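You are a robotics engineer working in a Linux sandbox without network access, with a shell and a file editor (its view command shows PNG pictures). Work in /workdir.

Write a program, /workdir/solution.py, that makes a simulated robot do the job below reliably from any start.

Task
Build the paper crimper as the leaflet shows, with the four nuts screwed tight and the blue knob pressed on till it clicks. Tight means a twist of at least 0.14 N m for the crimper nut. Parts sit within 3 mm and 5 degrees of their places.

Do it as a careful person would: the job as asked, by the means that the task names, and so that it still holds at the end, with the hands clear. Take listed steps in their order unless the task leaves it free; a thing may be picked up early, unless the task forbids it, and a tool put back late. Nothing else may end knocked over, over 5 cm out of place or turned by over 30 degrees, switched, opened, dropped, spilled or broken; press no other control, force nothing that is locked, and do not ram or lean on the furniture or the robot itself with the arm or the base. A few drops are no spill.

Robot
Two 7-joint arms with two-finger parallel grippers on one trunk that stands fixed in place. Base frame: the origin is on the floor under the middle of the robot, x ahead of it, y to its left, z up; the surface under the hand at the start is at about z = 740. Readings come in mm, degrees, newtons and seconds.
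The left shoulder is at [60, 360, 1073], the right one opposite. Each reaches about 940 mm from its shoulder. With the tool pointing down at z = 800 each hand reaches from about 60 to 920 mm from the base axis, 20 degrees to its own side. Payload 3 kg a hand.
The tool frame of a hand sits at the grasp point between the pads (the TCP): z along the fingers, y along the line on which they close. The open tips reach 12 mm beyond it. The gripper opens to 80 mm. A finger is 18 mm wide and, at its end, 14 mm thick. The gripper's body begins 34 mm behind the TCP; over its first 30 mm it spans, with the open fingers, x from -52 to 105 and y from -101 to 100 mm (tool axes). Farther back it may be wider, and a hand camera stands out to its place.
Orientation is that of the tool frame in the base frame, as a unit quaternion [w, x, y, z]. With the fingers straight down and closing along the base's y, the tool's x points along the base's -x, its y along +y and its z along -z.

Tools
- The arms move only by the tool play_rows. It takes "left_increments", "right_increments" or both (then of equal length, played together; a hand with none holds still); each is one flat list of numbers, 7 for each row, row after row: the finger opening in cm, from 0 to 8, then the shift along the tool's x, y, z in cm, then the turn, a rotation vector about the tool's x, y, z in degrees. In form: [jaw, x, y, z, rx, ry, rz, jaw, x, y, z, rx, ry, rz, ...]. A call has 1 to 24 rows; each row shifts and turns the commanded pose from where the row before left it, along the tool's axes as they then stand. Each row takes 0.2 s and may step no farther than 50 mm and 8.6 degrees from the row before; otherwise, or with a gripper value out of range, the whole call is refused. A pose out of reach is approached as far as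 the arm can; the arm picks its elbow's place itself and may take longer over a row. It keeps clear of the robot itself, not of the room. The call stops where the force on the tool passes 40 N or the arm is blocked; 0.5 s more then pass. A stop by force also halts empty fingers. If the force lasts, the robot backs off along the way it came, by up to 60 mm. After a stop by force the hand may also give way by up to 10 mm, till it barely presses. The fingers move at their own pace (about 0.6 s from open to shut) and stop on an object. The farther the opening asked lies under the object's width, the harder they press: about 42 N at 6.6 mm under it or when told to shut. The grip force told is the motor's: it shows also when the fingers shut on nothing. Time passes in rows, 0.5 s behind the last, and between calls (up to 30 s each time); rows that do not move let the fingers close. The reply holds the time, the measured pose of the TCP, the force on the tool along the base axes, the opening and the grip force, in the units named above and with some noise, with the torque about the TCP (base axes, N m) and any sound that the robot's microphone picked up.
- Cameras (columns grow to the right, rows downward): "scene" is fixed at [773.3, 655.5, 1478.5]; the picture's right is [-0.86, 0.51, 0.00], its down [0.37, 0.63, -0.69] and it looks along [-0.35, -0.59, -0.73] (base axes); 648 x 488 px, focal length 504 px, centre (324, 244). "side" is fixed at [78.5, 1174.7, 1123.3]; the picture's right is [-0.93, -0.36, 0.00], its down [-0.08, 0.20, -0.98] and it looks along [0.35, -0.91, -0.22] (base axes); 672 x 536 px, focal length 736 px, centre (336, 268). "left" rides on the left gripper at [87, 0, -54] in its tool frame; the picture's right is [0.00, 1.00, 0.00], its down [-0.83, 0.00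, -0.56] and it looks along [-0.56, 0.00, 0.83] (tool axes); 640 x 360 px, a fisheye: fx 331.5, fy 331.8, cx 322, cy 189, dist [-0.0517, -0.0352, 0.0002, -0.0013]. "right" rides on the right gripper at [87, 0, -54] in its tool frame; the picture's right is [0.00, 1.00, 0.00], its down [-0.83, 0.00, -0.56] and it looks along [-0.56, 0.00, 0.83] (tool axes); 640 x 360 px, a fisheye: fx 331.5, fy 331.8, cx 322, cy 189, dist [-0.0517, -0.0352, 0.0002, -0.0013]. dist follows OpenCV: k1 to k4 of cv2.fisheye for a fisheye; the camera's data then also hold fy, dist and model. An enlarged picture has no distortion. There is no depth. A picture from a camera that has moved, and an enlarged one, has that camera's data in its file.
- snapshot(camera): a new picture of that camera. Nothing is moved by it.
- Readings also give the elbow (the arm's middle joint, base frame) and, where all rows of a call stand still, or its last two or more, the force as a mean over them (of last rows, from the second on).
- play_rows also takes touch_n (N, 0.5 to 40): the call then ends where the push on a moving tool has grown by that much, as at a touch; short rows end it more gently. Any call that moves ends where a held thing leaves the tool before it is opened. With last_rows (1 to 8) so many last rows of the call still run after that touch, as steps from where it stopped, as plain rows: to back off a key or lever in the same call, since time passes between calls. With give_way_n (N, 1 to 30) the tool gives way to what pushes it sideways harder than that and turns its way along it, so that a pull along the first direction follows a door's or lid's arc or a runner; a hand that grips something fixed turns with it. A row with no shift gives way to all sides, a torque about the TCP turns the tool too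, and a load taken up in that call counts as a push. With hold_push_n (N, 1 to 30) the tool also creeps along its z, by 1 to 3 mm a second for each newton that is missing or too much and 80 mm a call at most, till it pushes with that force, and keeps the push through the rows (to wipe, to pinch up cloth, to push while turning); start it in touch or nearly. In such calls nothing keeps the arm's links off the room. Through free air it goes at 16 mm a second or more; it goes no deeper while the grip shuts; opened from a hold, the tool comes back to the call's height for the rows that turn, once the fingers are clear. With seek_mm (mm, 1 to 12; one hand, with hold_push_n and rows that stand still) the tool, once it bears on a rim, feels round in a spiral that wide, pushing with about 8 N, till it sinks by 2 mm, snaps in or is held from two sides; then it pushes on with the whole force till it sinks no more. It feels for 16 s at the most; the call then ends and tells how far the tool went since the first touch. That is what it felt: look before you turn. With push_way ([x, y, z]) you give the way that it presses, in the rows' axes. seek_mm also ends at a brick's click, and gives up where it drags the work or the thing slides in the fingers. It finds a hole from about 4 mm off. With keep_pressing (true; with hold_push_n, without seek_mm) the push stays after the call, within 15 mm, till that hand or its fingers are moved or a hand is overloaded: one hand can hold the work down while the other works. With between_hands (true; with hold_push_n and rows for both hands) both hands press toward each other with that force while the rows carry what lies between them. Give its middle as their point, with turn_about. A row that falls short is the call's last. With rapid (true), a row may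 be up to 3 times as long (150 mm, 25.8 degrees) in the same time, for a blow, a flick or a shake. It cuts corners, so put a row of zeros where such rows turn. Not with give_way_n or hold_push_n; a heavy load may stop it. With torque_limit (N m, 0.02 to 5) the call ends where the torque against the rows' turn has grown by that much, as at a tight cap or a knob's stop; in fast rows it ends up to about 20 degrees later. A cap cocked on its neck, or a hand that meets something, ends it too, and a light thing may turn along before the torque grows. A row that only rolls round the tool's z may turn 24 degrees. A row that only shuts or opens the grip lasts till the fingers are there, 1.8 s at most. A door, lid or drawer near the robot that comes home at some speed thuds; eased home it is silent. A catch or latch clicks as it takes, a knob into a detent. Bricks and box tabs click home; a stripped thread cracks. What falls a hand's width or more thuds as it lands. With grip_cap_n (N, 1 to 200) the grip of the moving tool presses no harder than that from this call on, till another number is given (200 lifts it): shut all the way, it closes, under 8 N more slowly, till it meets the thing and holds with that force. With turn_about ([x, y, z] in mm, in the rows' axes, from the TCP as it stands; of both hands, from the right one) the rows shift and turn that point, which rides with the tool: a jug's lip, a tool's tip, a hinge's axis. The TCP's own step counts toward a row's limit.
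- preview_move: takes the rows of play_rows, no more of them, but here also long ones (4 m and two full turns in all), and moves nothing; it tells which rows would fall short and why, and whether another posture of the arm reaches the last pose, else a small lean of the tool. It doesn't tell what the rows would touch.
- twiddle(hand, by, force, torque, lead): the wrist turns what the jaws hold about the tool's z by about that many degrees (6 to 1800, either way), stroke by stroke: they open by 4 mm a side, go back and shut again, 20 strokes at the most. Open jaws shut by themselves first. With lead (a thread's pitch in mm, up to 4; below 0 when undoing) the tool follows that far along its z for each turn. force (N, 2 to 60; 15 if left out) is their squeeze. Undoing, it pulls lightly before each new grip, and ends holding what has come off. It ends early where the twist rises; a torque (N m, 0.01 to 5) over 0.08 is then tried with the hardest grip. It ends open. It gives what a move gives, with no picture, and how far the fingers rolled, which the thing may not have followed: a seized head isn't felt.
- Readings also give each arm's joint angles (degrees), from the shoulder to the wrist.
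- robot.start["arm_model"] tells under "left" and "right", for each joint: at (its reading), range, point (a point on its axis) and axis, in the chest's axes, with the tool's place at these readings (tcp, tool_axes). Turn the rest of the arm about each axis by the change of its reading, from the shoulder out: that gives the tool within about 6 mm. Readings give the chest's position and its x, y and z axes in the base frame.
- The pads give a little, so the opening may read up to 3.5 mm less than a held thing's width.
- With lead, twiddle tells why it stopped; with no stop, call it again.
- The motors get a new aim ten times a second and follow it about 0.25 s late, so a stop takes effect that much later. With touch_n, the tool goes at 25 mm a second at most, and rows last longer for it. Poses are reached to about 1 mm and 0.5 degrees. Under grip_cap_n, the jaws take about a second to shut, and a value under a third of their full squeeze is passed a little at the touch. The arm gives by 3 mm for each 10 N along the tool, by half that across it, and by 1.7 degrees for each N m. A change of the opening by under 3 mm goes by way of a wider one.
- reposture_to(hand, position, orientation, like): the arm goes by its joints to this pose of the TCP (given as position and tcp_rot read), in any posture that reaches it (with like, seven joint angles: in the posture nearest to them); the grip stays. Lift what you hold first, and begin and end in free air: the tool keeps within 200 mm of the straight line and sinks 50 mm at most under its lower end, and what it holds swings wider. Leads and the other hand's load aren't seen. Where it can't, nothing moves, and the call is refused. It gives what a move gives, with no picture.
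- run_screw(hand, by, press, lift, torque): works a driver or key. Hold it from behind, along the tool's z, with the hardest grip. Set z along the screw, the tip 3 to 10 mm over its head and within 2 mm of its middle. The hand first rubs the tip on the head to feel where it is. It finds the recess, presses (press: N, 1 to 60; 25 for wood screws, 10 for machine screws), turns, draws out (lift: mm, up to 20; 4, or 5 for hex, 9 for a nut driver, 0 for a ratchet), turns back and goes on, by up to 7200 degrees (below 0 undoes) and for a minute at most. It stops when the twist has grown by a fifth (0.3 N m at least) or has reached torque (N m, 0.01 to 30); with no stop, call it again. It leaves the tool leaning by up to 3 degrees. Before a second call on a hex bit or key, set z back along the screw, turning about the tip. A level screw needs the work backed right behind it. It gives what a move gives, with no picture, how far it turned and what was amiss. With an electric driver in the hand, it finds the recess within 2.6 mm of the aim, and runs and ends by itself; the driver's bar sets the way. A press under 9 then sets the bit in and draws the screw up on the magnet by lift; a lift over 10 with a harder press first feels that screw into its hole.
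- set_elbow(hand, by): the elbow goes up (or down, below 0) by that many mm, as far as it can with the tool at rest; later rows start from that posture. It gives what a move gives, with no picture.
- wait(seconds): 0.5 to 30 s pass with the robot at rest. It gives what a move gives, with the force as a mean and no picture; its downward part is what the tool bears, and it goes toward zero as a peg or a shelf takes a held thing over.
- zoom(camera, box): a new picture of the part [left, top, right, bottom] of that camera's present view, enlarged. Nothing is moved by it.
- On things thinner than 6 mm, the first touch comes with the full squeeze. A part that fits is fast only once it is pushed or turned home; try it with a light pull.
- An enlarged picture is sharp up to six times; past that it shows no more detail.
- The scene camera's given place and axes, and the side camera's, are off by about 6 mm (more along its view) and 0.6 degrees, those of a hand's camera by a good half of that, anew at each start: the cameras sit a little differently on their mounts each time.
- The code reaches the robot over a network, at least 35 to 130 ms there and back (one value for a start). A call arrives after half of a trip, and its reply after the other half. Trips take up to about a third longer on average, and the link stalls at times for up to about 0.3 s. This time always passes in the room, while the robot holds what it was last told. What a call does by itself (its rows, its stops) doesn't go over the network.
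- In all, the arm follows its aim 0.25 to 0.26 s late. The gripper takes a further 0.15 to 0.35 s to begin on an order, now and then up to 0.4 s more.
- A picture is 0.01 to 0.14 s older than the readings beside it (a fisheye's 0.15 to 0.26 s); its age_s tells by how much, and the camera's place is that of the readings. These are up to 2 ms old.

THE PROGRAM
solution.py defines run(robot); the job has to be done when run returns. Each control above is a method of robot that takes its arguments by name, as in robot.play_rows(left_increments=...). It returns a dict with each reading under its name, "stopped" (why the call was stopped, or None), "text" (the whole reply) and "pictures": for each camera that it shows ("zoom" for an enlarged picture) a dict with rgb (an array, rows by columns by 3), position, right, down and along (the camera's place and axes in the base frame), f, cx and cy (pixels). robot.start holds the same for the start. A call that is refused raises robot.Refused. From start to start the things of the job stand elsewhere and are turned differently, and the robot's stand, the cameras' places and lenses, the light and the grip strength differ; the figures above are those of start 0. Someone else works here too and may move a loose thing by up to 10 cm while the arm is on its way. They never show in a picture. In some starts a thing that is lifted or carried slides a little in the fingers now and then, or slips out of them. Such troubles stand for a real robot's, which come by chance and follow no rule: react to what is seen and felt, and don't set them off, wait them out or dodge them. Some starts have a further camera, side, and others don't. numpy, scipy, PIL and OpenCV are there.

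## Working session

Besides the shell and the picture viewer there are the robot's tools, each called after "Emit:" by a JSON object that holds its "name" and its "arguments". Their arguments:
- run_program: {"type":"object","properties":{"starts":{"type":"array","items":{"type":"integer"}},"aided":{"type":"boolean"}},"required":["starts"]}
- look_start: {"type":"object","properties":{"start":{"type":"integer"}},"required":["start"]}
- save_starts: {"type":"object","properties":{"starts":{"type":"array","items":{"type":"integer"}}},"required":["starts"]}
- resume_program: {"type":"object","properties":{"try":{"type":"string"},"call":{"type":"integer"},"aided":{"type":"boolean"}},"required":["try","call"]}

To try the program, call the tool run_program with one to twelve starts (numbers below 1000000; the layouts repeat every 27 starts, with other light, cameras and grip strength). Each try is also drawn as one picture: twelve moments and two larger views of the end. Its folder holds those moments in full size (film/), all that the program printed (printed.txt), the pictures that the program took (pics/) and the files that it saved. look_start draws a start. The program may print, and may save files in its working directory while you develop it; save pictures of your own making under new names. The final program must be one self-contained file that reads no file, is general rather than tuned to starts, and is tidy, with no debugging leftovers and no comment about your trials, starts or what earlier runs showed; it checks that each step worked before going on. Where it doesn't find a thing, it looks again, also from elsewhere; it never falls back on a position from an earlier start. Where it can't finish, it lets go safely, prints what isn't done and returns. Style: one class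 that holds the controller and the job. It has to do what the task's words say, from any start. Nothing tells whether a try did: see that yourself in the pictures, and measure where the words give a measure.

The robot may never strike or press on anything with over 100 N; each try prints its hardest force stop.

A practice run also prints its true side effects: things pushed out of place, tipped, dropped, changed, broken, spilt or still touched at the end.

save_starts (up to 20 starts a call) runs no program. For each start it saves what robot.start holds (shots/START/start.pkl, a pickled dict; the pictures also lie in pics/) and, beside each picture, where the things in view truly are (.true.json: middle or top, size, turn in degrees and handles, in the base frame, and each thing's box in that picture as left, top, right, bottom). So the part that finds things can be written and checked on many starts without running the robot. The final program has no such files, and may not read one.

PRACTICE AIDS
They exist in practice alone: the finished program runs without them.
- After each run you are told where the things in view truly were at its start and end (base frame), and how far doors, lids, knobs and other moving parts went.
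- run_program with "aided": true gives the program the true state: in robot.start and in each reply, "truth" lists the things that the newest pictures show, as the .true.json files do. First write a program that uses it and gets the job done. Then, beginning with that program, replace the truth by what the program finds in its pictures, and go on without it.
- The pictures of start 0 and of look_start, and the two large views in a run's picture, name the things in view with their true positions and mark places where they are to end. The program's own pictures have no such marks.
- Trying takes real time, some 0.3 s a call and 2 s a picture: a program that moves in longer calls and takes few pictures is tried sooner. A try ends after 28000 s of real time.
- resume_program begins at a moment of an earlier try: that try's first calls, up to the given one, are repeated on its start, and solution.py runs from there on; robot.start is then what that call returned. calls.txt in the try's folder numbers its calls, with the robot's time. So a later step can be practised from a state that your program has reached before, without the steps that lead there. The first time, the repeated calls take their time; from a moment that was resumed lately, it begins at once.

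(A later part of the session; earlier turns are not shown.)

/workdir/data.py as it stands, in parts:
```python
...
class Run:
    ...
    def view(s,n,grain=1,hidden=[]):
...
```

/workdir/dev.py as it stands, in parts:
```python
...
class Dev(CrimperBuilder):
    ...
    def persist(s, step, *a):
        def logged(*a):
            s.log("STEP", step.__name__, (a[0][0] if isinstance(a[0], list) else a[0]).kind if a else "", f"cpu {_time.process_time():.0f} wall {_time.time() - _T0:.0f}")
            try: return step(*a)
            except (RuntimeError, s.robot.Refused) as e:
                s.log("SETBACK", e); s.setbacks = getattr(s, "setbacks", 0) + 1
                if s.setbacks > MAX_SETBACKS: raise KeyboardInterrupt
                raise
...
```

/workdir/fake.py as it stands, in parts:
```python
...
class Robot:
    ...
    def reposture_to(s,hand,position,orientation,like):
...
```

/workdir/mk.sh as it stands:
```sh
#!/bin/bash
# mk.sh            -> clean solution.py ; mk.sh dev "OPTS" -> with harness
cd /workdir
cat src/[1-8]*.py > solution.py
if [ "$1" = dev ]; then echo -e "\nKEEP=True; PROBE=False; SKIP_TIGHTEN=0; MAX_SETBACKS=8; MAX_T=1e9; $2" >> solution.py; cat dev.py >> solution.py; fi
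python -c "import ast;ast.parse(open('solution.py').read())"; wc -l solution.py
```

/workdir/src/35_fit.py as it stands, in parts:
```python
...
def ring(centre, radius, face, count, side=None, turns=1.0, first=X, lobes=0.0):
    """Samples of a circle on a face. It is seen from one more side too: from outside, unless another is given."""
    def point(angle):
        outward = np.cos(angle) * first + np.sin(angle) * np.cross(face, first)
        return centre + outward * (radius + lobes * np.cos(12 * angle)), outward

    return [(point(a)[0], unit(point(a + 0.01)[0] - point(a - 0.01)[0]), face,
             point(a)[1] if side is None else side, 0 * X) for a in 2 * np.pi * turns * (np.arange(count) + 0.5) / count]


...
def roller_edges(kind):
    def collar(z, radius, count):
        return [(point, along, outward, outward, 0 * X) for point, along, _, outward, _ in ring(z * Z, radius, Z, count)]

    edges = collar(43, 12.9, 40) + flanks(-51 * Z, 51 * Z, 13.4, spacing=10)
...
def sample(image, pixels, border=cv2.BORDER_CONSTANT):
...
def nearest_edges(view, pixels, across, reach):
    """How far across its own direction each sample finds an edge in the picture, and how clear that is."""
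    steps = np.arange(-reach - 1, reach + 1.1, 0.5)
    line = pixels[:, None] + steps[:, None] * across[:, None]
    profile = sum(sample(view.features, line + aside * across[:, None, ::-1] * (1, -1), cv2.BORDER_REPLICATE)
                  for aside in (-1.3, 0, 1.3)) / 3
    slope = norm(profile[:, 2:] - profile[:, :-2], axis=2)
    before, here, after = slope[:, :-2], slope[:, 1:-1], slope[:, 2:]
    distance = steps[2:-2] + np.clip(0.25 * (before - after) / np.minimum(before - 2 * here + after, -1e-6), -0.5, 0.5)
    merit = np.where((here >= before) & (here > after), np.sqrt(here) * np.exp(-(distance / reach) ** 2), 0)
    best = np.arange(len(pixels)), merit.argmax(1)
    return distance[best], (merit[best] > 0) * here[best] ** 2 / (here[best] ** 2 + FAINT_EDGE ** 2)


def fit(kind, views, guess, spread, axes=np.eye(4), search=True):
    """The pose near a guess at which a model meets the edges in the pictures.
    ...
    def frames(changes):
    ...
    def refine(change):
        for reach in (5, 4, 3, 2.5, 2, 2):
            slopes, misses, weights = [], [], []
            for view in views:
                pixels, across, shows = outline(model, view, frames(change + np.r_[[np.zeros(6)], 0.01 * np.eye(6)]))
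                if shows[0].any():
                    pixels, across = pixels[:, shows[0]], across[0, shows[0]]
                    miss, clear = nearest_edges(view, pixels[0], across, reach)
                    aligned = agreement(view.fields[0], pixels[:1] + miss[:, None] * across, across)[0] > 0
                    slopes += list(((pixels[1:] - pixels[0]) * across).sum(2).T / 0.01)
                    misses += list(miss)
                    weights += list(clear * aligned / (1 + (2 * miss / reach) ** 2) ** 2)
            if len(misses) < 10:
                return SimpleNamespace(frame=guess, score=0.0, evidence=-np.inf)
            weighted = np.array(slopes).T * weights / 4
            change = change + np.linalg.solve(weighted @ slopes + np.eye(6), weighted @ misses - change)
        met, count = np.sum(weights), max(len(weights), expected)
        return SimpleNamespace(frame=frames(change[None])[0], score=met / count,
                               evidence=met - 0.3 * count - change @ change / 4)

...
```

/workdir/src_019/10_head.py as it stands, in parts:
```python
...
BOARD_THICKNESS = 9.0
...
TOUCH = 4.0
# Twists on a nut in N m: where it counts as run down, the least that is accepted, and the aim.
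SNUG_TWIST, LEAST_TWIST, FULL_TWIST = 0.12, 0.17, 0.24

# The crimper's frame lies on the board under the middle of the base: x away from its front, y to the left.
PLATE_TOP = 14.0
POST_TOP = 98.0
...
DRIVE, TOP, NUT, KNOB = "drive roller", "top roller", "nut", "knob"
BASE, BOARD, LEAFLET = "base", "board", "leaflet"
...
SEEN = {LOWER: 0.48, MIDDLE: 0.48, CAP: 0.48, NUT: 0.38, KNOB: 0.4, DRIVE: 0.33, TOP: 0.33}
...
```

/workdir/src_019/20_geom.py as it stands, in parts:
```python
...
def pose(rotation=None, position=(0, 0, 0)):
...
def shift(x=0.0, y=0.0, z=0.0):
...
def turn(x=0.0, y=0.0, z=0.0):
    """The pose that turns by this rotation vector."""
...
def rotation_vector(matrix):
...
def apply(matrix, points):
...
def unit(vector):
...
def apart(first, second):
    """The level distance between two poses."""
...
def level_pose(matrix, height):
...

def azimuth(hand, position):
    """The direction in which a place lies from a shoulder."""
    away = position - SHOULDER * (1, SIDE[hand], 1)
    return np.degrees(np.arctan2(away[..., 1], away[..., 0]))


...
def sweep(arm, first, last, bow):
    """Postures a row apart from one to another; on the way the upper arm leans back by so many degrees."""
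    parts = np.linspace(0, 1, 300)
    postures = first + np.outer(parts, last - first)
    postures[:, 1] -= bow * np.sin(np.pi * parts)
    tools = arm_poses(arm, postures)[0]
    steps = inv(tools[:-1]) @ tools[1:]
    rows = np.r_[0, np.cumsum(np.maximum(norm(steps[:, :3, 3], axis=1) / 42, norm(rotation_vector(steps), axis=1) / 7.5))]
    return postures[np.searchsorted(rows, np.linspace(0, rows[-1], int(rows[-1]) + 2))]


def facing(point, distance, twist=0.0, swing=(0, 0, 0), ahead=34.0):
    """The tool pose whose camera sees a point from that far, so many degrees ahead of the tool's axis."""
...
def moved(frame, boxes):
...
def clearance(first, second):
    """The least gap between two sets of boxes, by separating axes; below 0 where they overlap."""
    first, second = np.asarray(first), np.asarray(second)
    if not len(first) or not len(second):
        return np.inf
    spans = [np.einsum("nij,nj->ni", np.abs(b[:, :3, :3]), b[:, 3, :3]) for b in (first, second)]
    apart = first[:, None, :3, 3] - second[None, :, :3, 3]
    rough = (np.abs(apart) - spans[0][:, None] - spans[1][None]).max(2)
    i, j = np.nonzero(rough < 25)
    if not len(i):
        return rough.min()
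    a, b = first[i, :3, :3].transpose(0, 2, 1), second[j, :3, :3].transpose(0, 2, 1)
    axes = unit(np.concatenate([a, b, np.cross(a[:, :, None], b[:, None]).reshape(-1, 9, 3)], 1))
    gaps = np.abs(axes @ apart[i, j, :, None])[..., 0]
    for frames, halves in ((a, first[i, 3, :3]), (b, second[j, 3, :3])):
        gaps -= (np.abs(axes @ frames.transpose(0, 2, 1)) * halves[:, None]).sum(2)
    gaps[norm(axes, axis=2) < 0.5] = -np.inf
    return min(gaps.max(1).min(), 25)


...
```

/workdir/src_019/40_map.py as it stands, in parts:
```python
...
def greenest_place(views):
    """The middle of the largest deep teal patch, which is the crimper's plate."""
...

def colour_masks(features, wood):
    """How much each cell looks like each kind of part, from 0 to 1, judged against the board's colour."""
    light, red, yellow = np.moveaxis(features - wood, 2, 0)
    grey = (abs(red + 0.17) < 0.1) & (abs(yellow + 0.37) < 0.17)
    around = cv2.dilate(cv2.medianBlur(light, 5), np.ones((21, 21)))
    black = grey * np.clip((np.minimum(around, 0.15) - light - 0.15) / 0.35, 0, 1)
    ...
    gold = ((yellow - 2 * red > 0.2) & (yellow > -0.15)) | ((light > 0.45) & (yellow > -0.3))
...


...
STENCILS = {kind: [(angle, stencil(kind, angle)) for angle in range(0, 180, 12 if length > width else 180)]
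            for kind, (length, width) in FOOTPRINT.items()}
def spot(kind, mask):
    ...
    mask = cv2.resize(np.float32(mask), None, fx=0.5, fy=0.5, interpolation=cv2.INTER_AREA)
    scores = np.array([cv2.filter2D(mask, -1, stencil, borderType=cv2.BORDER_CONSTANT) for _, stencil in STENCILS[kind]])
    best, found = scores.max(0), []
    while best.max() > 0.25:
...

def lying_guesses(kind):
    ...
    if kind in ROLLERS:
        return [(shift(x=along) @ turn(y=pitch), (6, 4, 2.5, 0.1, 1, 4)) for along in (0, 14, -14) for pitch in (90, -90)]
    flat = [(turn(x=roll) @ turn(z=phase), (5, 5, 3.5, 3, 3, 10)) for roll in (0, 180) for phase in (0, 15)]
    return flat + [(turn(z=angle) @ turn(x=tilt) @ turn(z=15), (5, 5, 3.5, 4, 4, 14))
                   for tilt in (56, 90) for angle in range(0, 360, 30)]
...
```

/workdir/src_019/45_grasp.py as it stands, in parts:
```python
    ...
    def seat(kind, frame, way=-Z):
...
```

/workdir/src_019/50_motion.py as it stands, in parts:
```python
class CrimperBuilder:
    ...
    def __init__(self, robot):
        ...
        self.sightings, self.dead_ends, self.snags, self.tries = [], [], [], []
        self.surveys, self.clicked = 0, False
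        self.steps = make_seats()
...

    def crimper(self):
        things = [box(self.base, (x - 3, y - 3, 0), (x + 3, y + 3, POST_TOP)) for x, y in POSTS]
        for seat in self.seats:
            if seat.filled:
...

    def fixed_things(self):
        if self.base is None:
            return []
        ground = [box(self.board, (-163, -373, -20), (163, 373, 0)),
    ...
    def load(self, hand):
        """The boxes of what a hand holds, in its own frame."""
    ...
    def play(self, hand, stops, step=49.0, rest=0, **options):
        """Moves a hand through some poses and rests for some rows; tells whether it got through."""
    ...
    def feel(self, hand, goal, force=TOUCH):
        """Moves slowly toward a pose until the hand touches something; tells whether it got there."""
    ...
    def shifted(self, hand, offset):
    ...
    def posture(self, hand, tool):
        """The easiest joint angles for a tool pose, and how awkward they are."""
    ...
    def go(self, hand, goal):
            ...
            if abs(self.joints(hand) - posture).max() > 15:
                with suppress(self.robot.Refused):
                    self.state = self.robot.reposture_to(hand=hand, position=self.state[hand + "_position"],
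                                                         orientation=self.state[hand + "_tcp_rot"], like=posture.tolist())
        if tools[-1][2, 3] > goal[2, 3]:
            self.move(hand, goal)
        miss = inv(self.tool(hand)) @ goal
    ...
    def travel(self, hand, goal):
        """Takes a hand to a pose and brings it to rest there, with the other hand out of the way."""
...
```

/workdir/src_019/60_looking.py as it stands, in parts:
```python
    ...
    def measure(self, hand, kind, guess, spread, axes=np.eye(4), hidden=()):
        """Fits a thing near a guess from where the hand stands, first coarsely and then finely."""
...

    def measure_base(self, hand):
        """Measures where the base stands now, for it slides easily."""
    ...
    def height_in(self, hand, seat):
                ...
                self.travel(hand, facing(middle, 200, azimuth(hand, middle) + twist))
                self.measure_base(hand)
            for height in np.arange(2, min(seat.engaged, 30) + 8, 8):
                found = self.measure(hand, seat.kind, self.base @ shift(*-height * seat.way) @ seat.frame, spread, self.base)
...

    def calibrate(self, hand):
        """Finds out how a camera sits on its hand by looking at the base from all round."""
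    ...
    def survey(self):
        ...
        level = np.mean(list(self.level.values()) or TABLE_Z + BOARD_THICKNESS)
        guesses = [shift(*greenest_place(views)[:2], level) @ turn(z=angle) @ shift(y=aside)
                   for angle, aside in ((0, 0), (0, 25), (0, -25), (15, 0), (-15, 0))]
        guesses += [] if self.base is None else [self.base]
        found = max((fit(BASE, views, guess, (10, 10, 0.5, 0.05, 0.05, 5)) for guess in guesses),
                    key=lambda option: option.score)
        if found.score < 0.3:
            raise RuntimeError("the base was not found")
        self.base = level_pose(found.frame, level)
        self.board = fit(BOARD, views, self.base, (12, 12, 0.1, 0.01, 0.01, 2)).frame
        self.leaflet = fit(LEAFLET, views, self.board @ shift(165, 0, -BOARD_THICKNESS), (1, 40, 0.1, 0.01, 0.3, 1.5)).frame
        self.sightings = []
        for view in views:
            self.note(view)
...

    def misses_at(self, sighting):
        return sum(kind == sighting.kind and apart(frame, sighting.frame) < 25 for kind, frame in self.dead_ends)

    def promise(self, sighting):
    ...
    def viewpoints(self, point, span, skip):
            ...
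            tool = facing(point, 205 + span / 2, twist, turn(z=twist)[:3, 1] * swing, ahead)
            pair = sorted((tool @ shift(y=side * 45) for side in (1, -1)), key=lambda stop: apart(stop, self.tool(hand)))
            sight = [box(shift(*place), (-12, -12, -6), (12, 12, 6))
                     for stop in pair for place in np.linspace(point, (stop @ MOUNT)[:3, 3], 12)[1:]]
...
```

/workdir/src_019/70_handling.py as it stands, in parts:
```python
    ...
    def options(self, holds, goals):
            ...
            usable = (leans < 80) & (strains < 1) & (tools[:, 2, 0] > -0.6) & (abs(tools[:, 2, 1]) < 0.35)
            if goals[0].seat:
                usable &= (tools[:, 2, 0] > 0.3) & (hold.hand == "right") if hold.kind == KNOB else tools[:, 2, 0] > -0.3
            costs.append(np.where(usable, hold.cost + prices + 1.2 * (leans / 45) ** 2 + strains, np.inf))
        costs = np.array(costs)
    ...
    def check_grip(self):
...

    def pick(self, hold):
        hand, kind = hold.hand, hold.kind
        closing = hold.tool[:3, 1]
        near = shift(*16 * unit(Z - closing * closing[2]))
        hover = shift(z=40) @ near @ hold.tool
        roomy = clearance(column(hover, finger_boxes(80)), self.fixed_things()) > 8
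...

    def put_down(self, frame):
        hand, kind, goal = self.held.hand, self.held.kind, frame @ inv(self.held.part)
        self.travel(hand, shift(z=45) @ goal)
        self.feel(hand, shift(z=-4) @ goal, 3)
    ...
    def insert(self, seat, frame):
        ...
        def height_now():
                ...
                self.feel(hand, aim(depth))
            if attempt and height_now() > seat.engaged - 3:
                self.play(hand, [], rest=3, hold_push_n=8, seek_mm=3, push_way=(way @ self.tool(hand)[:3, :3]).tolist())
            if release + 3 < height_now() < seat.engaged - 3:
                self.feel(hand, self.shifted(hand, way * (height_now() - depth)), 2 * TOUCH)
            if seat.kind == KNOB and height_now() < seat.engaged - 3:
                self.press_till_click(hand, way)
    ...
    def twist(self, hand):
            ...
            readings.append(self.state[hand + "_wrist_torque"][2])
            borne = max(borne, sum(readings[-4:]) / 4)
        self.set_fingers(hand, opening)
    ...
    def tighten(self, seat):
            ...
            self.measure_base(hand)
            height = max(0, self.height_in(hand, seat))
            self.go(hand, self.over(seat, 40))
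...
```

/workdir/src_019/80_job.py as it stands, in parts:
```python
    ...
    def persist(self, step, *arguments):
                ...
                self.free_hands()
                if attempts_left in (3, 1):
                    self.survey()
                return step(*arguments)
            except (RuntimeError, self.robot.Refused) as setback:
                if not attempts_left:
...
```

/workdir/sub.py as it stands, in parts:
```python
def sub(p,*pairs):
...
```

```bash
cd /workdir && python - <<'EOF'
from sub import sub
sub('src/35_fit.py',
"return SimpleNamespace(frame=guess, score=0.0, evidence=-np.inf)","return SimpleNamespace(frame=guess, met=0, score=0.0, evidence=-np.inf)",
"return SimpleNamespace(frame=frames(change[None])[0], score=met / count,","return SimpleNamespace(frame=frames(change[None])[0], met=met, score=met / count,")
s=open('src/60_looking.py').read()
a=s.index("    def measure_base(self, hand):"); b=s.index("    def calibrate(self, hand):")
s=s[:a]+'''    def look_at(self, hand, point, twist):
        """Takes a hand to where it looks down on a point of the crimper."""
        point = apply(self.base, point)
        self.travel(hand, facing(point, 200, azimuth(hand, point) + twist))

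    def sees_base(self, hand):
        """Tells whether the base shows well from where a hand stands, and if so notes its pose."""
        guess, fits = level_pose(self.base, self.level[hand]), []
        for spread in (2, 7):
            fits.append(self.measure(hand, BASE, guess, (spread, spread, 0.2, 0.05, 0.05, spread / 2),
                                     hidden=moved(self.tool(hand), self.load(hand))))
            if fits[-1].score > 0.42:
                break
        found = max(fits, key=lambda option: option.score)
        seen = found.score > 0.31 and found.met > 25
        if seen:
            self.base = level_pose(found.frame, self.level[hand])
        return seen

    def measure_base(self, hand):
        """Measures where the base stands now, for it slides easily. If need be the hand goes to look and comes back."""
        if self.sees_base(hand):
            return
        start = self.tool(hand)
        for twist in (0, 50):
            self.look_at(hand, (0, 0, POST_TOP), twist)
            if self.sees_base(hand):
                self.travel(hand, start)
                return
        self.survey_due = True
        raise RuntimeError("the base is not where it was")

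    def measure_held(self):
        """Measures how the part sits in the fingers, where it may have slid down."""
        held, tool = self.held, self.tool(self.held.hand)
        self.check_grip()
        found = self.measure(held.hand, held.kind, tool @ held.part, (2, 0.3, 1, 0.4, 2.5, 0.4), tool)
        if found.score < 0.65:
            slid = max((self.measure(held.hand, held.kind, shift(*-drop * upward(tool)) @ tool @ held.part,
                                     (4, 0.3, 1.5, 0.4, 6, 0.4), tool) for drop in (0, 3.5, 7)),
                       key=lambda option: option.score)
            found = slid if slid.score > found.score + 0.06 else found
        if found.score < 0.3:
            raise RuntimeError(f"the {held.kind} has turned in the fingers")
        held.part = inv(found.view.tool) @ found.frame

    def height_in(self, hand, seat):
        """How far a part is seen short of its seat. If no look shows it, the seat counts as empty again."""
        spread = (*0.7 + 3 * abs(seat.way), 1, 10 if seat.kind == KNOB else 1, 1)
        for twist in (None, 0, 50, -50):
            if twist is not None:
                self.look_at(hand, seat.frame[:3, 3], twist)
            self.measure_base(hand)
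            for height in np.arange(2, min(seat.engaged, 30) + 8, 8):
                guess = self.base @ shift(*-height * seat.way) @ seat.frame
                found = self.measure(hand, seat.kind, guess, spread, self.base)
                miss = (seat.frame - inv(self.base) @ found.frame)[:3, 3]
                if found.score > SEEN[seat.kind] and miss @ seat.way > -4 and norm(np.cross(miss, seat.way)) < 4:
                    return miss @ seat.way
        seat.filled = False
        raise RuntimeError(f"the {seat.kind} is not seen in its place")

'''+s[b:]
open('src/60_looking.py','w').write(s)
sub('src/60_looking.py',
'''        guesses = [shift(*greenest_place(views)[:2], level) @ turn(z=angle) @ shift(y=aside)
                   for angle, aside in ((0, 0), (0, 25), (0, -25), (15, 0), (-15, 0))]
        guesses += [] if self.base is None else [self.base]
        found = max((fit(BASE, views, guess, (10, 10, 0.5, 0.05, 0.05, 5)) for guess in guesses),
                    key=lambda option: option.score)
        if found.score < 0.3:
            raise RuntimeError("the base was not found")
        self.base = level_pose(found.frame, level)
''','''        self.base = base_in(views, level, self.base if any(seat.filled for seat in self.seats) else None)
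''',
"        self.sightings = []\n        for view in views:","        self.sightings, self.survey_due = [], False\n        for view in views:",
"""        self.leaflet = fit(LEAFLET, views, self.board @ shift(165, 0, -BOARD_THICKNESS), (1, 40, 0.1, 0.01, 0.3, 1.5)).frame
""","""        behind = self.board @ shift(165, 0, -BOARD_THICKNESS)
        self.leaflet = fit(LEAFLET, views, behind, (1, 40, 0.1, 0.01, 0.3, 1.5)).frame
""")
sub('src/40_map.py','''def colour_masks(''','''def base_in(views, level, known):
    """The pose of the base in wide views. A known pose is preferred, since mounted parts hide the plate's colour."""
    spread, plate = (10, 10, 0.5, 0.05, 0.05, 5), shift(*greenest_place(views)[:2], level)
    found = max((fit(BASE, views, plate @ turn(z=angle) @ shift(y=aside), spread)
                 for angle, aside in ((0, 0), (0, 25), (0, -25), (15, 0), (-15, 0))), key=lambda option: option.score)
    if known is not None:
        unmoved = fit(BASE, views, known, spread)
        found = found if found.score > unmoved.score + 0.1 else unmoved
    if found.score < 0.2:
        raise RuntimeError("the base was not found")
    return level_pose(found.frame, level)


def colour_masks(''')
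sub('src/20_geom.py','''def azimuth(hand''','''def upward(tool):
    """The steepest way up along the pads of a tool."""
    return unit(Z - tool[:3, 1] * tool[2, 1])


def azimuth(hand''')
sub('src/50_motion.py',"self.surveys, self.clicked = 0, False","self.surveys, self.survey_due, self.clicked = 0, False, False")
sub('src/70_handling.py',
'''        closing = hold.tool[:3, 1]
        near = shift(*16 * unit(Z - closing * closing[2]))
''','''        near = shift(*16 * upward(hold.tool))
''',
'''            if attempt and height_now() > seat.engaged - 3:
                self.play(hand, [], rest=3, hold_push_n=8, seek_mm=3, push_way=(way @ self.tool(hand)[:3, :3]).tolist())
            if release + 3 < height_now() < seat.engaged - 3:
                self.feel(hand, self.shifted(hand, way * (height_now() - depth)), 2 * TOUCH)
''','''            if height_now() > release + 3 and (attempt or height_now() < seat.engaged - 3):
                self.feel(hand, self.shifted(hand, way * (height_now() - depth)), 2 * TOUCH)
            if attempt and height_now() > seat.engaged - 3:
                self.play(hand, [], rest=3, hold_push_n=8, seek_mm=3, push_way=(way @ self.tool(hand)[:3, :3]).tolist())
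''',
"borne = max(borne, sum(readings[-4:]) / 4)","borne = max(borne, sum(readings[-4:]) / 4, readings[-1] - 3 * TWIST_NOISE)",
"            self.measure_base(hand)\n            height = max(0, self.height_in(hand, seat))","            height = max(0, self.height_in(hand, seat))")
sub('src/10_head.py',"SNUG_TWIST, LEAST_TWIST, FULL_TWIST = 0.12, 0.17, 0.24\n","SNUG_TWIST, LEAST_TWIST, FULL_TWIST = 0.12, 0.17, 0.24\nTWIST_NOISE = 0.033\n")
sub('src/80_job.py',"if attempts_left in (3, 1):","if self.survey_due or attempts_left in (3, 1):")
EOF
cat fake.py fk.sh
```

```text
"""Offline dry run of planning and control flow: ideal arms, true poses."""
import sys,os,glob,time,pickle
os.makedirs('/tmp/fake',exist_ok=True); os.chdir('/tmp/fake'); sys.path.insert(0,'/workdir')
from truths import things
exec(''.join(open(f).read() for f in sorted(glob.glob('/workdir/src/[1-8]*.py'))))
KEEP=False; PROBE=False; SKIP_TIGHTEN=0; MAX_SETBACKS=8; MAX_T=1e9
exec(open('/workdir/dev.py').read())
KIND={'crimper nut':NUT,'winding knob':KNOB,**{k:k for k in BEARINGS+ROLLERS}}
os.chdir('/workdir'); from armsim import step as ik_step, Arm; os.chdir('/tmp/fake')
class Robot:
    class Refused(Exception): pass
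    def __init__(s,n):
        s.start=pickle.load(open(f'/workdir/shots/{n}/start.pkl','rb')); s.s=dict(s.start); s.s['text']=''
        s.arm={h:Arm(s.start['arm_model'][h],np.array(s.start['chest position'])) for h in HANDS}
        s.q={h:np.array(s.start[h+'_joint angles']) for h in HANDS}
        s.wall=[t for t in things(n) if 'base' in t['name']][0]['centre'][1]-618; s.worst=(999,0); s.short=0; s.rep=0; s.dev=0; s.left=0; s.width=0; s.q4=0
        for h in HANDS: s.put(h,s.q[h])
    def put(s,h,q):
        s.q[h]=q; p,R,P,A=s.arm[h].fk(q); s.s=dict(s.s)
        s.s[h+'_position']=list(p); s.s[h+'_tcp_rot']=list(np.roll(Rotation.from_matrix(R).as_quat(),1)); s.s[h+'_joint angles']=list(q); s.s[h+'_elbow']=list(P[3])
        if h=='right': s.worst=min(s.worst,(round(P[3][1]-s.wall-130),round(s.s['t'])))
        else: s.left=max(s.left,round(P[3][1]))
    def run(s,h,rows,real):
        q=s.q[h]; p,R,_,_=s.arm[h].fk(q); T=pose(R,p); short=[]
        for i,r in enumerate(np.reshape(rows,(-1,7))):
            if real and (norm(r[1:4])>5 or norm(r[4:])>8.6): raise s.Refused(str(r))
            n=int(max(1,np.ceil(norm(r[1:4])/5),np.ceil(norm(r[4:])/8.6)))
            for j in range(1,n+1):
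                U=T@shift(*r[1:4]*10*j/n)@turn(*r[4:]*j/n); q,e=ik_step(s.arm[h],q,U[:3,3],U[:3,:3])
                if real: s.put(h,q)
            T=U
            if e>0.002: short.append(i+1)
        return short,q
    def play_rows(s,**k):
        for h in HANDS:
            if h+'_increments' in k:
                rows=np.reshape(k[h+'_increments'],(-1,7)); assert 1<=len(rows)<=24
                short,q=s.run(h,rows,True); s.s=dict(s.s); s.short+=bool(short)
                s.s[h+'_finger_gap']=max(rows[-1][0]*10,s.width if rows[-1][0]==0 else 0)
                s.s['t']+=0.5+len(rows)*0.2; s.s[h+'_wrist_torque']=[0,0,0.3]
                s.s['text']='heard: snap' if k.get('touch_n',0)>10 else f'short {h} {short} {q}' if short else f'ELBOW {h} {q} {np.array(s.s[h+"_position"])}' if abs(q[2])>45 else ''
        return s.s
    def preview_move(s,**k):
        (key,rows),=k.items(); assert len(rows)<=24*7
        short,q=s.run(key[:-11],rows,False)
        return dict(s.s,text=f'fall short {short} of {len(rows)//7} {q}' if short else 'ok')
    def reposture_to(s,hand,position,orientation,like):
        R=Rotation.from_quat(np.roll(orientation,-1)).as_matrix(); a=s.arm[hand]
        q,e=ik_step(a,np.clip(like,*a.lim.T),np.array(position),R)
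        if e>0.001: raise s.Refused('no posture')
        dev=round(norm(a.fk((q+s.q[hand])/2)[0]-position)); s.dev=max(s.dev,dev); s.rep+=1; tx=f'DEV {dev} {hand} {np.array(position)} {s.q[hand]} {q}' if dev>8 else ''
        s.put(hand,q); s.s['t']+=1.8; s.s['text']=tx; return s.s
    def twiddle(s,hand,**k):
        q=s.q[hand].copy(); q[6]=np.random.choice([-205,115,0]); s.put(hand,q)
        return dict(s.s,text='rose to the torque')
def truth_frame(t):
    k=KIND[t['name']]; c=np.array(t['centre'])
    if k in BEARINGS: return shift(*c)@turn(z=t['yaw']+90)@turn(x=t['tilt'])
    if k in ROLLERS: return shift(*c+(0,13*(k==DRIVE),0))@turn(x=-90)
    return shift(*c)@turn(z=t['yaw'])@turn(x=t['tilt'])
class Fake(Dev):
    def survey(s):
        s.log('survey')
        if s.base is not None: return
        T=things(s.n); g=lambda n:[t for t in T if n in t['name']][0]
        s.base=shift(*g('base')['centre'][:2],749); s.board=s.base.copy(); s.leaflet=shift(s.base[0,3]+168,g('leaflet')['centre'][1],740)
        s.parts=[SimpleNamespace(kind=KIND[t['name']],frame=truth_frame(t)) for t in T if t['name'] in KIND]
        s.sightings=[SimpleNamespace(kind=p.kind,frame=shift(*p.frame[:2,3],762)@turn(z=heading(p.frame) if p.kind not in ROLLERS else 90),score=.9) for p in s.parts]
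    def calibrate(s,hand):
        s.level[hand]=749; middle=apply(s.base,(0,0,POST_TOP)); ahead = azimuth(hand, middle)
        for distance, twist, swing, aside in CALIBRATION_STOPS:
            stop = facing(middle, distance, ahead + twist, apply(turn(z=ahead), swing), 27) @ shift(y=aside)
            if s.reaches(hand,stop): s.travel(hand,stop)
            else: s.log('cal stop unreachable',hand,distance,twist)
    def measure(s,hand,kind,guess,spread,axes=np.eye(4),hidden=()):
        return SimpleNamespace(frame=guess.copy(),score=.8,view=SimpleNamespace(tool=s.tool(hand)))
    def inspect(s,x):
        kind=x.kind; span = max(HALF[kind]) + 18 + 20 * (kind in ROLLERS)
        hand,stops=s.viewpoints(x.frame[:3,3],span,s.misses_at(x))
        if hand is None: s.log('NO VIEWPOINT'); return None
        for st in stops: s.travel(hand,st)
        s.cur=min((p for p in s.parts if p.kind==kind),key=lambda p:apart(p.frame,x.frame))
        s.log(' inspect',kind,s.cur.frame[:3,3],'lean',round(lean_of(s.cur.frame[:3,2])),hand)
        return s.cur.frame.copy()
    def height_in(s,hand,seat): super().height_in(hand,seat); return 0.3
    def pick(s,hold): s.robot.r.width=hold.width; super().pick(hold)
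    def let_go(s): s.cur.frame=s.tool(s.held.hand)@s.held.part; super().let_go()
    def put_down(s,frame):
        super().put_down(frame); f=frame; s.spots+=1
        s.cur.frame=f
        if s.cur.kind not in ROLLERS and lean_of(f[:3,2])<25: s.cur.frame=shift(*f[:2,3],749+HALF[s.cur.kind][2])@turn(z=heading(f))
for n in map(int,sys.argv[1:] if __name__=="__main__" else []):
    _LOG=open(f'/tmp/fake/log{n}.txt','w')
    d=Fake(_Proxy(Robot(n))); d.n=n; d.spots=0; t0=time.time()
    try: d.build()
    except KeyboardInterrupt: pass
    print(n,'setbacks',getattr(d,'setbacks',0),'done',sum(x.done for x in d.seats),'spots',d.spots,'t',round(d.robot.t),'calls',d.robot.n,'cpu',round(time.time()-t0),'wall',d.robot.r.worst,'left',d.robot.r.left,'short',d.robot.r.short,'rep',d.robot.r.rep,'dev',d.robot.r.dev,flush=True)
export OPENBLAS_NUM_THREADS=1; cd /workdir
(python fake.py 0 1 2 3 4 5 6 7 8 9 10 11 12 13 2>&1 | grep -v "^The paper" > /tmp/fa.txt &  python fake.py 14 15 16 17 18 19 20 21 22 23 24 25 26 2>&1 | grep -v "^The paper" > /tmp/fb.txt; wait); cat /tmp/fa.txt /tmp/fb.txt
```

```bash
cd /workdir && sed -i 's/frame=guess.copy(),score=.8,/frame=guess.copy(),score=.8,met=60,/' fake.py && ./mk.sh && awk 'length>120{print FILENAME": "FNR": "length}' src/*.py; python -m pyflakes solution.py 2>&1 | head; python -m pycodestyle --max-line-length=120 solution.py 2>&1 | head -3; bash fk.sh
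```

```text
1471 solution.py
src/20_geom.py: 139: 122
src/35_fit.py: 21: 121
src/35_fit.py: 52: 121
src/40_map.py: 76: 121
src/40_map.py: 92: 122
src/50_motion.py: 167: 122
src/60_looking.py: 161: 121
src/70_handling.py: 57: 121
python3.13: No module named pyflakes
python3.13: No module named pycodestyle
0 setbacks 0 done 13 spots 0 t 704 calls 613 cpu 29 wall (167, 213) left 395 short 0 rep 39 dev 10
1 setbacks 0 done 13 spots 0 t 640 calls 579 cpu 28 wall (88, 61) left 413 short 0 rep 25 dev 8
2 setbacks 0 done 13 spots 1 t 741 calls 645 cpu 36 wall (109, 558) left 422 short 0 rep 41 dev 7
3 setbacks 0 done 13 spots 1 t 740 calls 639 cpu 31 wall (104, 289) left 431 short 0 rep 43 dev 34
4 setbacks 0 done 13 spots 0 t 688 calls 602 cpu 27 wall (142, 632) left 407 short 0 rep 36 dev 12
5 setbacks 0 done 13 spots 0 t 685 calls 601 cpu 25 wall (168, 239) left 404 short 0 rep 38 dev 9
6 setbacks 0 done 13 spots 0 t 665 calls 591 cpu 23 wall (263, 265) left 406 short 0 rep 33 dev 9
7 setbacks 0 done 13 spots 1 t 773 calls 664 cpu 33 wall (104, 110) left 436 short 0 rep 43 dev 7
8 setbacks 0 done 13 spots 0 t 634 calls 573 cpu 25 wall (119, 509) left 420 short 0 rep 22 dev 9
9 setbacks 0 done 13 spots 0 t 682 calls 601 cpu 27 wall (263, 635) left 409 short 0 rep 37 dev 6
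10 setbacks 0 done 13 spots 0 t 668 calls 594 cpu 27 wall (119, 538) left 450 short 0 rep 28 dev 14
11 setbacks 0 done 13 spots 0 t 760 calls 638 cpu 26 wall (161, 614) left 415 short 0 rep 54 dev 6
12 setbacks 0 done 13 spots 1 t 782 calls 657 cpu 24 wall (105, 164) left 432 short 0 rep 47 dev 11
13 setbacks 0 done 13 spots 0 t 693 calls 607 cpu 24 wall (109, 567) left 437 short 0 rep 39 dev 7
14 setbacks 0 done 13 spots 0 t 722 calls 622 cpu 29 wall (108, 61) left 436 short 0 rep 44 dev 13
15 setbacks 0 done 13 spots 2 t 801 calls 680 cpu 31 wall (104, 109) left 419 short 0 rep 46 dev 7
16 setbacks 0 done 13 spots 0 t 673 calls 592 cpu 28 wall (116, 539) left 404 short 0 rep 35 dev 9
17 setbacks 0 done 13 spots 1 t 720 calls 632 cpu 32 wall (126, 0) left 408 short 0 rep 38 dev 9
18 setbacks 0 done 13 spots 2 t 782 calls 671 cpu 34 wall (99, 468) left 411 short 0 rep 39 dev 8
19 setbacks 0 done 13 spots 0 t 643 calls 581 cpu 23 wall (177, 592) left 418 short 0 rep 28 dev 9
20 setbacks 0 done 13 spots 0 t 743 calls 629 cpu 28 wall (171, 86) left 412 short 0 rep 48 dev 9
21 setbacks 0 done 13 spots 0 t 706 calls 614 cpu 28 wall (160, 371) left 419 short 0 rep 46 dev 9
22 setbacks 0 done 13 spots 0 t 670 calls 595 cpu 26 wall (201, 57) left 416 short 0 rep 31 dev 6
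23 setbacks 0 done 13 spots 0 t 642 calls 581 cpu 18 wall (196, 587) left 431 short 0 rep 27 dev 16
24 setbacks 0 done 13 spots 1 t 778 calls 662 cpu 34 wall (201, 57) left 411 short 0 rep 53 dev 11
25 setbacks 0 done 13 spots 0 t 705 calls 613 cpu 29 wall (138, 651) left 405 short 0 rep 40 dev 26
26 setbacks 0 done 13 spots 0 t 674 calls 596 cpu 30 wall (204, 625) left 413 short 0 rep 35 dev 7
```

```bash
cd /workdir && python - <<'EOF'
from sub import sub
sub('src/20_geom.py',
"""    rows = np.r_[0, np.cumsum(np.maximum(norm(steps[:, :3, 3], axis=1) / 42, norm(rotation_vector(steps), axis=1) / 7.5))]
""","""    lengths = np.maximum(norm(steps[:, :3, 3], axis=1) / 42, norm(rotation_vector(steps), axis=1) / 7.5)
    rows = np.r_[0, np.cumsum(lengths)]
""",
"""    apart = first[:, None, :3, 3] - second[None, :, :3, 3]
    rough = (np.abs(apart) - spans[0][:, None] - spans[1][None]).max(2)""","""    offsets = first[:, None, :3, 3] - second[None, :, :3, 3]
    rough = (np.abs(offsets) - spans[0][:, None] - spans[1][None]).max(2)""",
"np.abs(axes @ apart[i, j, :, None])","np.abs(axes @ offsets[i, j, :, None])")
sub('src/35_fit.py',
"""    return [(point(a)[0], unit(point(a + 0.01)[0] - point(a - 0.01)[0]), face,
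             point(a)[1] if side is None else side, 0 * X) for a in 2 * np.pi * turns * (np.arange(count) + 0.5) / count]
""","""    return [(point(a)[0], unit(point(a + 0.01)[0] - point(a - 0.01)[0]), face, point(a)[1] if side is None else side,
             0 * X) for a in 2 * np.pi * turns * (np.arange(count) + 0.5) / count]
""",
"""        return [(point, along, outward, outward, 0 * X) for point, along, _, outward, _ in ring(z * Z, radius, Z, count)]
""","""        return [(point, along, out, out, 0 * X) for point, along, _, out, _ in ring(z * Z, radius, Z, count)]
""",
"""    line = pixels[:, None] + steps[:, None] * across[:, None]
    profile = sum(sample(view.features, line + aside""","""    scan = pixels[:, None] + steps[:, None] * across[:, None]
    profile = sum(sample(view.features, scan + aside""")
sub('src/40_map.py',
"""    scores = np.array([cv2.filter2D(mask, -1, stencil, borderType=cv2.BORDER_CONSTANT) for _, stencil in STENCILS[kind]])
""","""    scores = np.array([cv2.filter2D(mask, -1, shape, borderType=cv2.BORDER_CONSTANT) for _, shape in STENCILS[kind]])
""",
"""        return [(shift(x=along) @ turn(y=pitch), (6, 4, 2.5, 0.1, 1, 4)) for along in (0, 14, -14) for pitch in (90, -90)]
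""","""        return [(shift(x=along) @ turn(y=pitch), (6, 4, 2.5, 0.1, 1, 4))
                for along in (0, 14, -14) for pitch in (90, -90)]
""")
sub('src/50_motion.py',
"""                with suppress(self.robot.Refused):
                    self.state = self.robot.reposture_to(hand=hand, position=self.state[hand + "_position"],
                                                         orientation=self.state[hand + "_tcp_rot"], like=posture.tolist())
""","""                with suppress(self.robot.Refused):
                    self.state = self.robot.reposture_to(
                        hand=hand, position=self.state[hand + "_position"], orientation=self.state[hand + "_tcp_rot"],
                        like=posture.tolist())
""",
"    def crimper(self):\n",'    def crimper(self):\n        """The boxes of the posts and of the parts that are mounted."""\n',
"    def fixed_things(self):\n",'    def fixed_things(self):\n        """The boxes of all that a hand must never run into."""\n')
sub('src/60_looking.py',
"""            pair = sorted((tool @ shift(y=side * 45) for side in (1, -1)), key=lambda stop: apart(stop, self.tool(hand)))
""","""            pair = sorted((tool @ shift(y=aside) for aside in (45, -45)), key=lambda stop: apart(stop, self.tool(hand)))
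""",
"    def misses_at(self, sighting):\n",'    def misses_at(self, sighting):\n        """How often a close look near a sighting has led to nothing."""\n')
sub('src/70_handling.py',
"""            if goals[0].seat:
                usable &= (tools[:, 2, 0] > 0.3) & (hold.hand == "right") if hold.kind == KNOB else tools[:, 2, 0] > -0.3
""","""            if goals[0].seat and hold.kind == KNOB:
                usable &= (tools[:, 2, 0] > 0.3) & (hold.hand == "right")
            elif goals[0].seat:
                usable &= tools[:, 2, 0] > -0.3
""",
"    def pick(self, hold):\n",'    def pick(self, hold):\n        """Sees that a part is still there, feels the way down round it, grips it and lifts it."""\n',
"    def put_down(self, frame):\n",'    def put_down(self, frame):\n        """Lowers the held part toward a pose till it touches, and leaves it there."""\n')
sub('src/80_job.py',"except (RuntimeError, self.robot.Refused) as setback:","except (RuntimeError, ValueError, self.robot.Refused) as setback:")
EOF
sed -i 's/except (RuntimeError, s.robot.Refused) as e:/except (RuntimeError, ValueError, s.robot.Refused) as e:/; s/s.log("SETBACK", e);/s.log("SETBACK", e, _tb.format_exc() if isinstance(e, ValueError) else "");/' dev.py
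awk 'length>120{print FILENAME": "FNR": "length}' src/*.py; cp -r src src_020; python fake.py 2 15 | grep -v "^The"; ./mk.sh dev "MAX_SETBACKS=12"
```

```text
2 setbacks 0 done 13 spots 1 t 721 calls 636 cpu 31 wall (110, 336) left 422 short 0 rep 37 dev 7
15 setbacks 0 done 13 spots 2 t 801 calls 680 cpu 22 wall (104, 109) left 419 short 0 rep 46 dev 8
1626 solution.py
```

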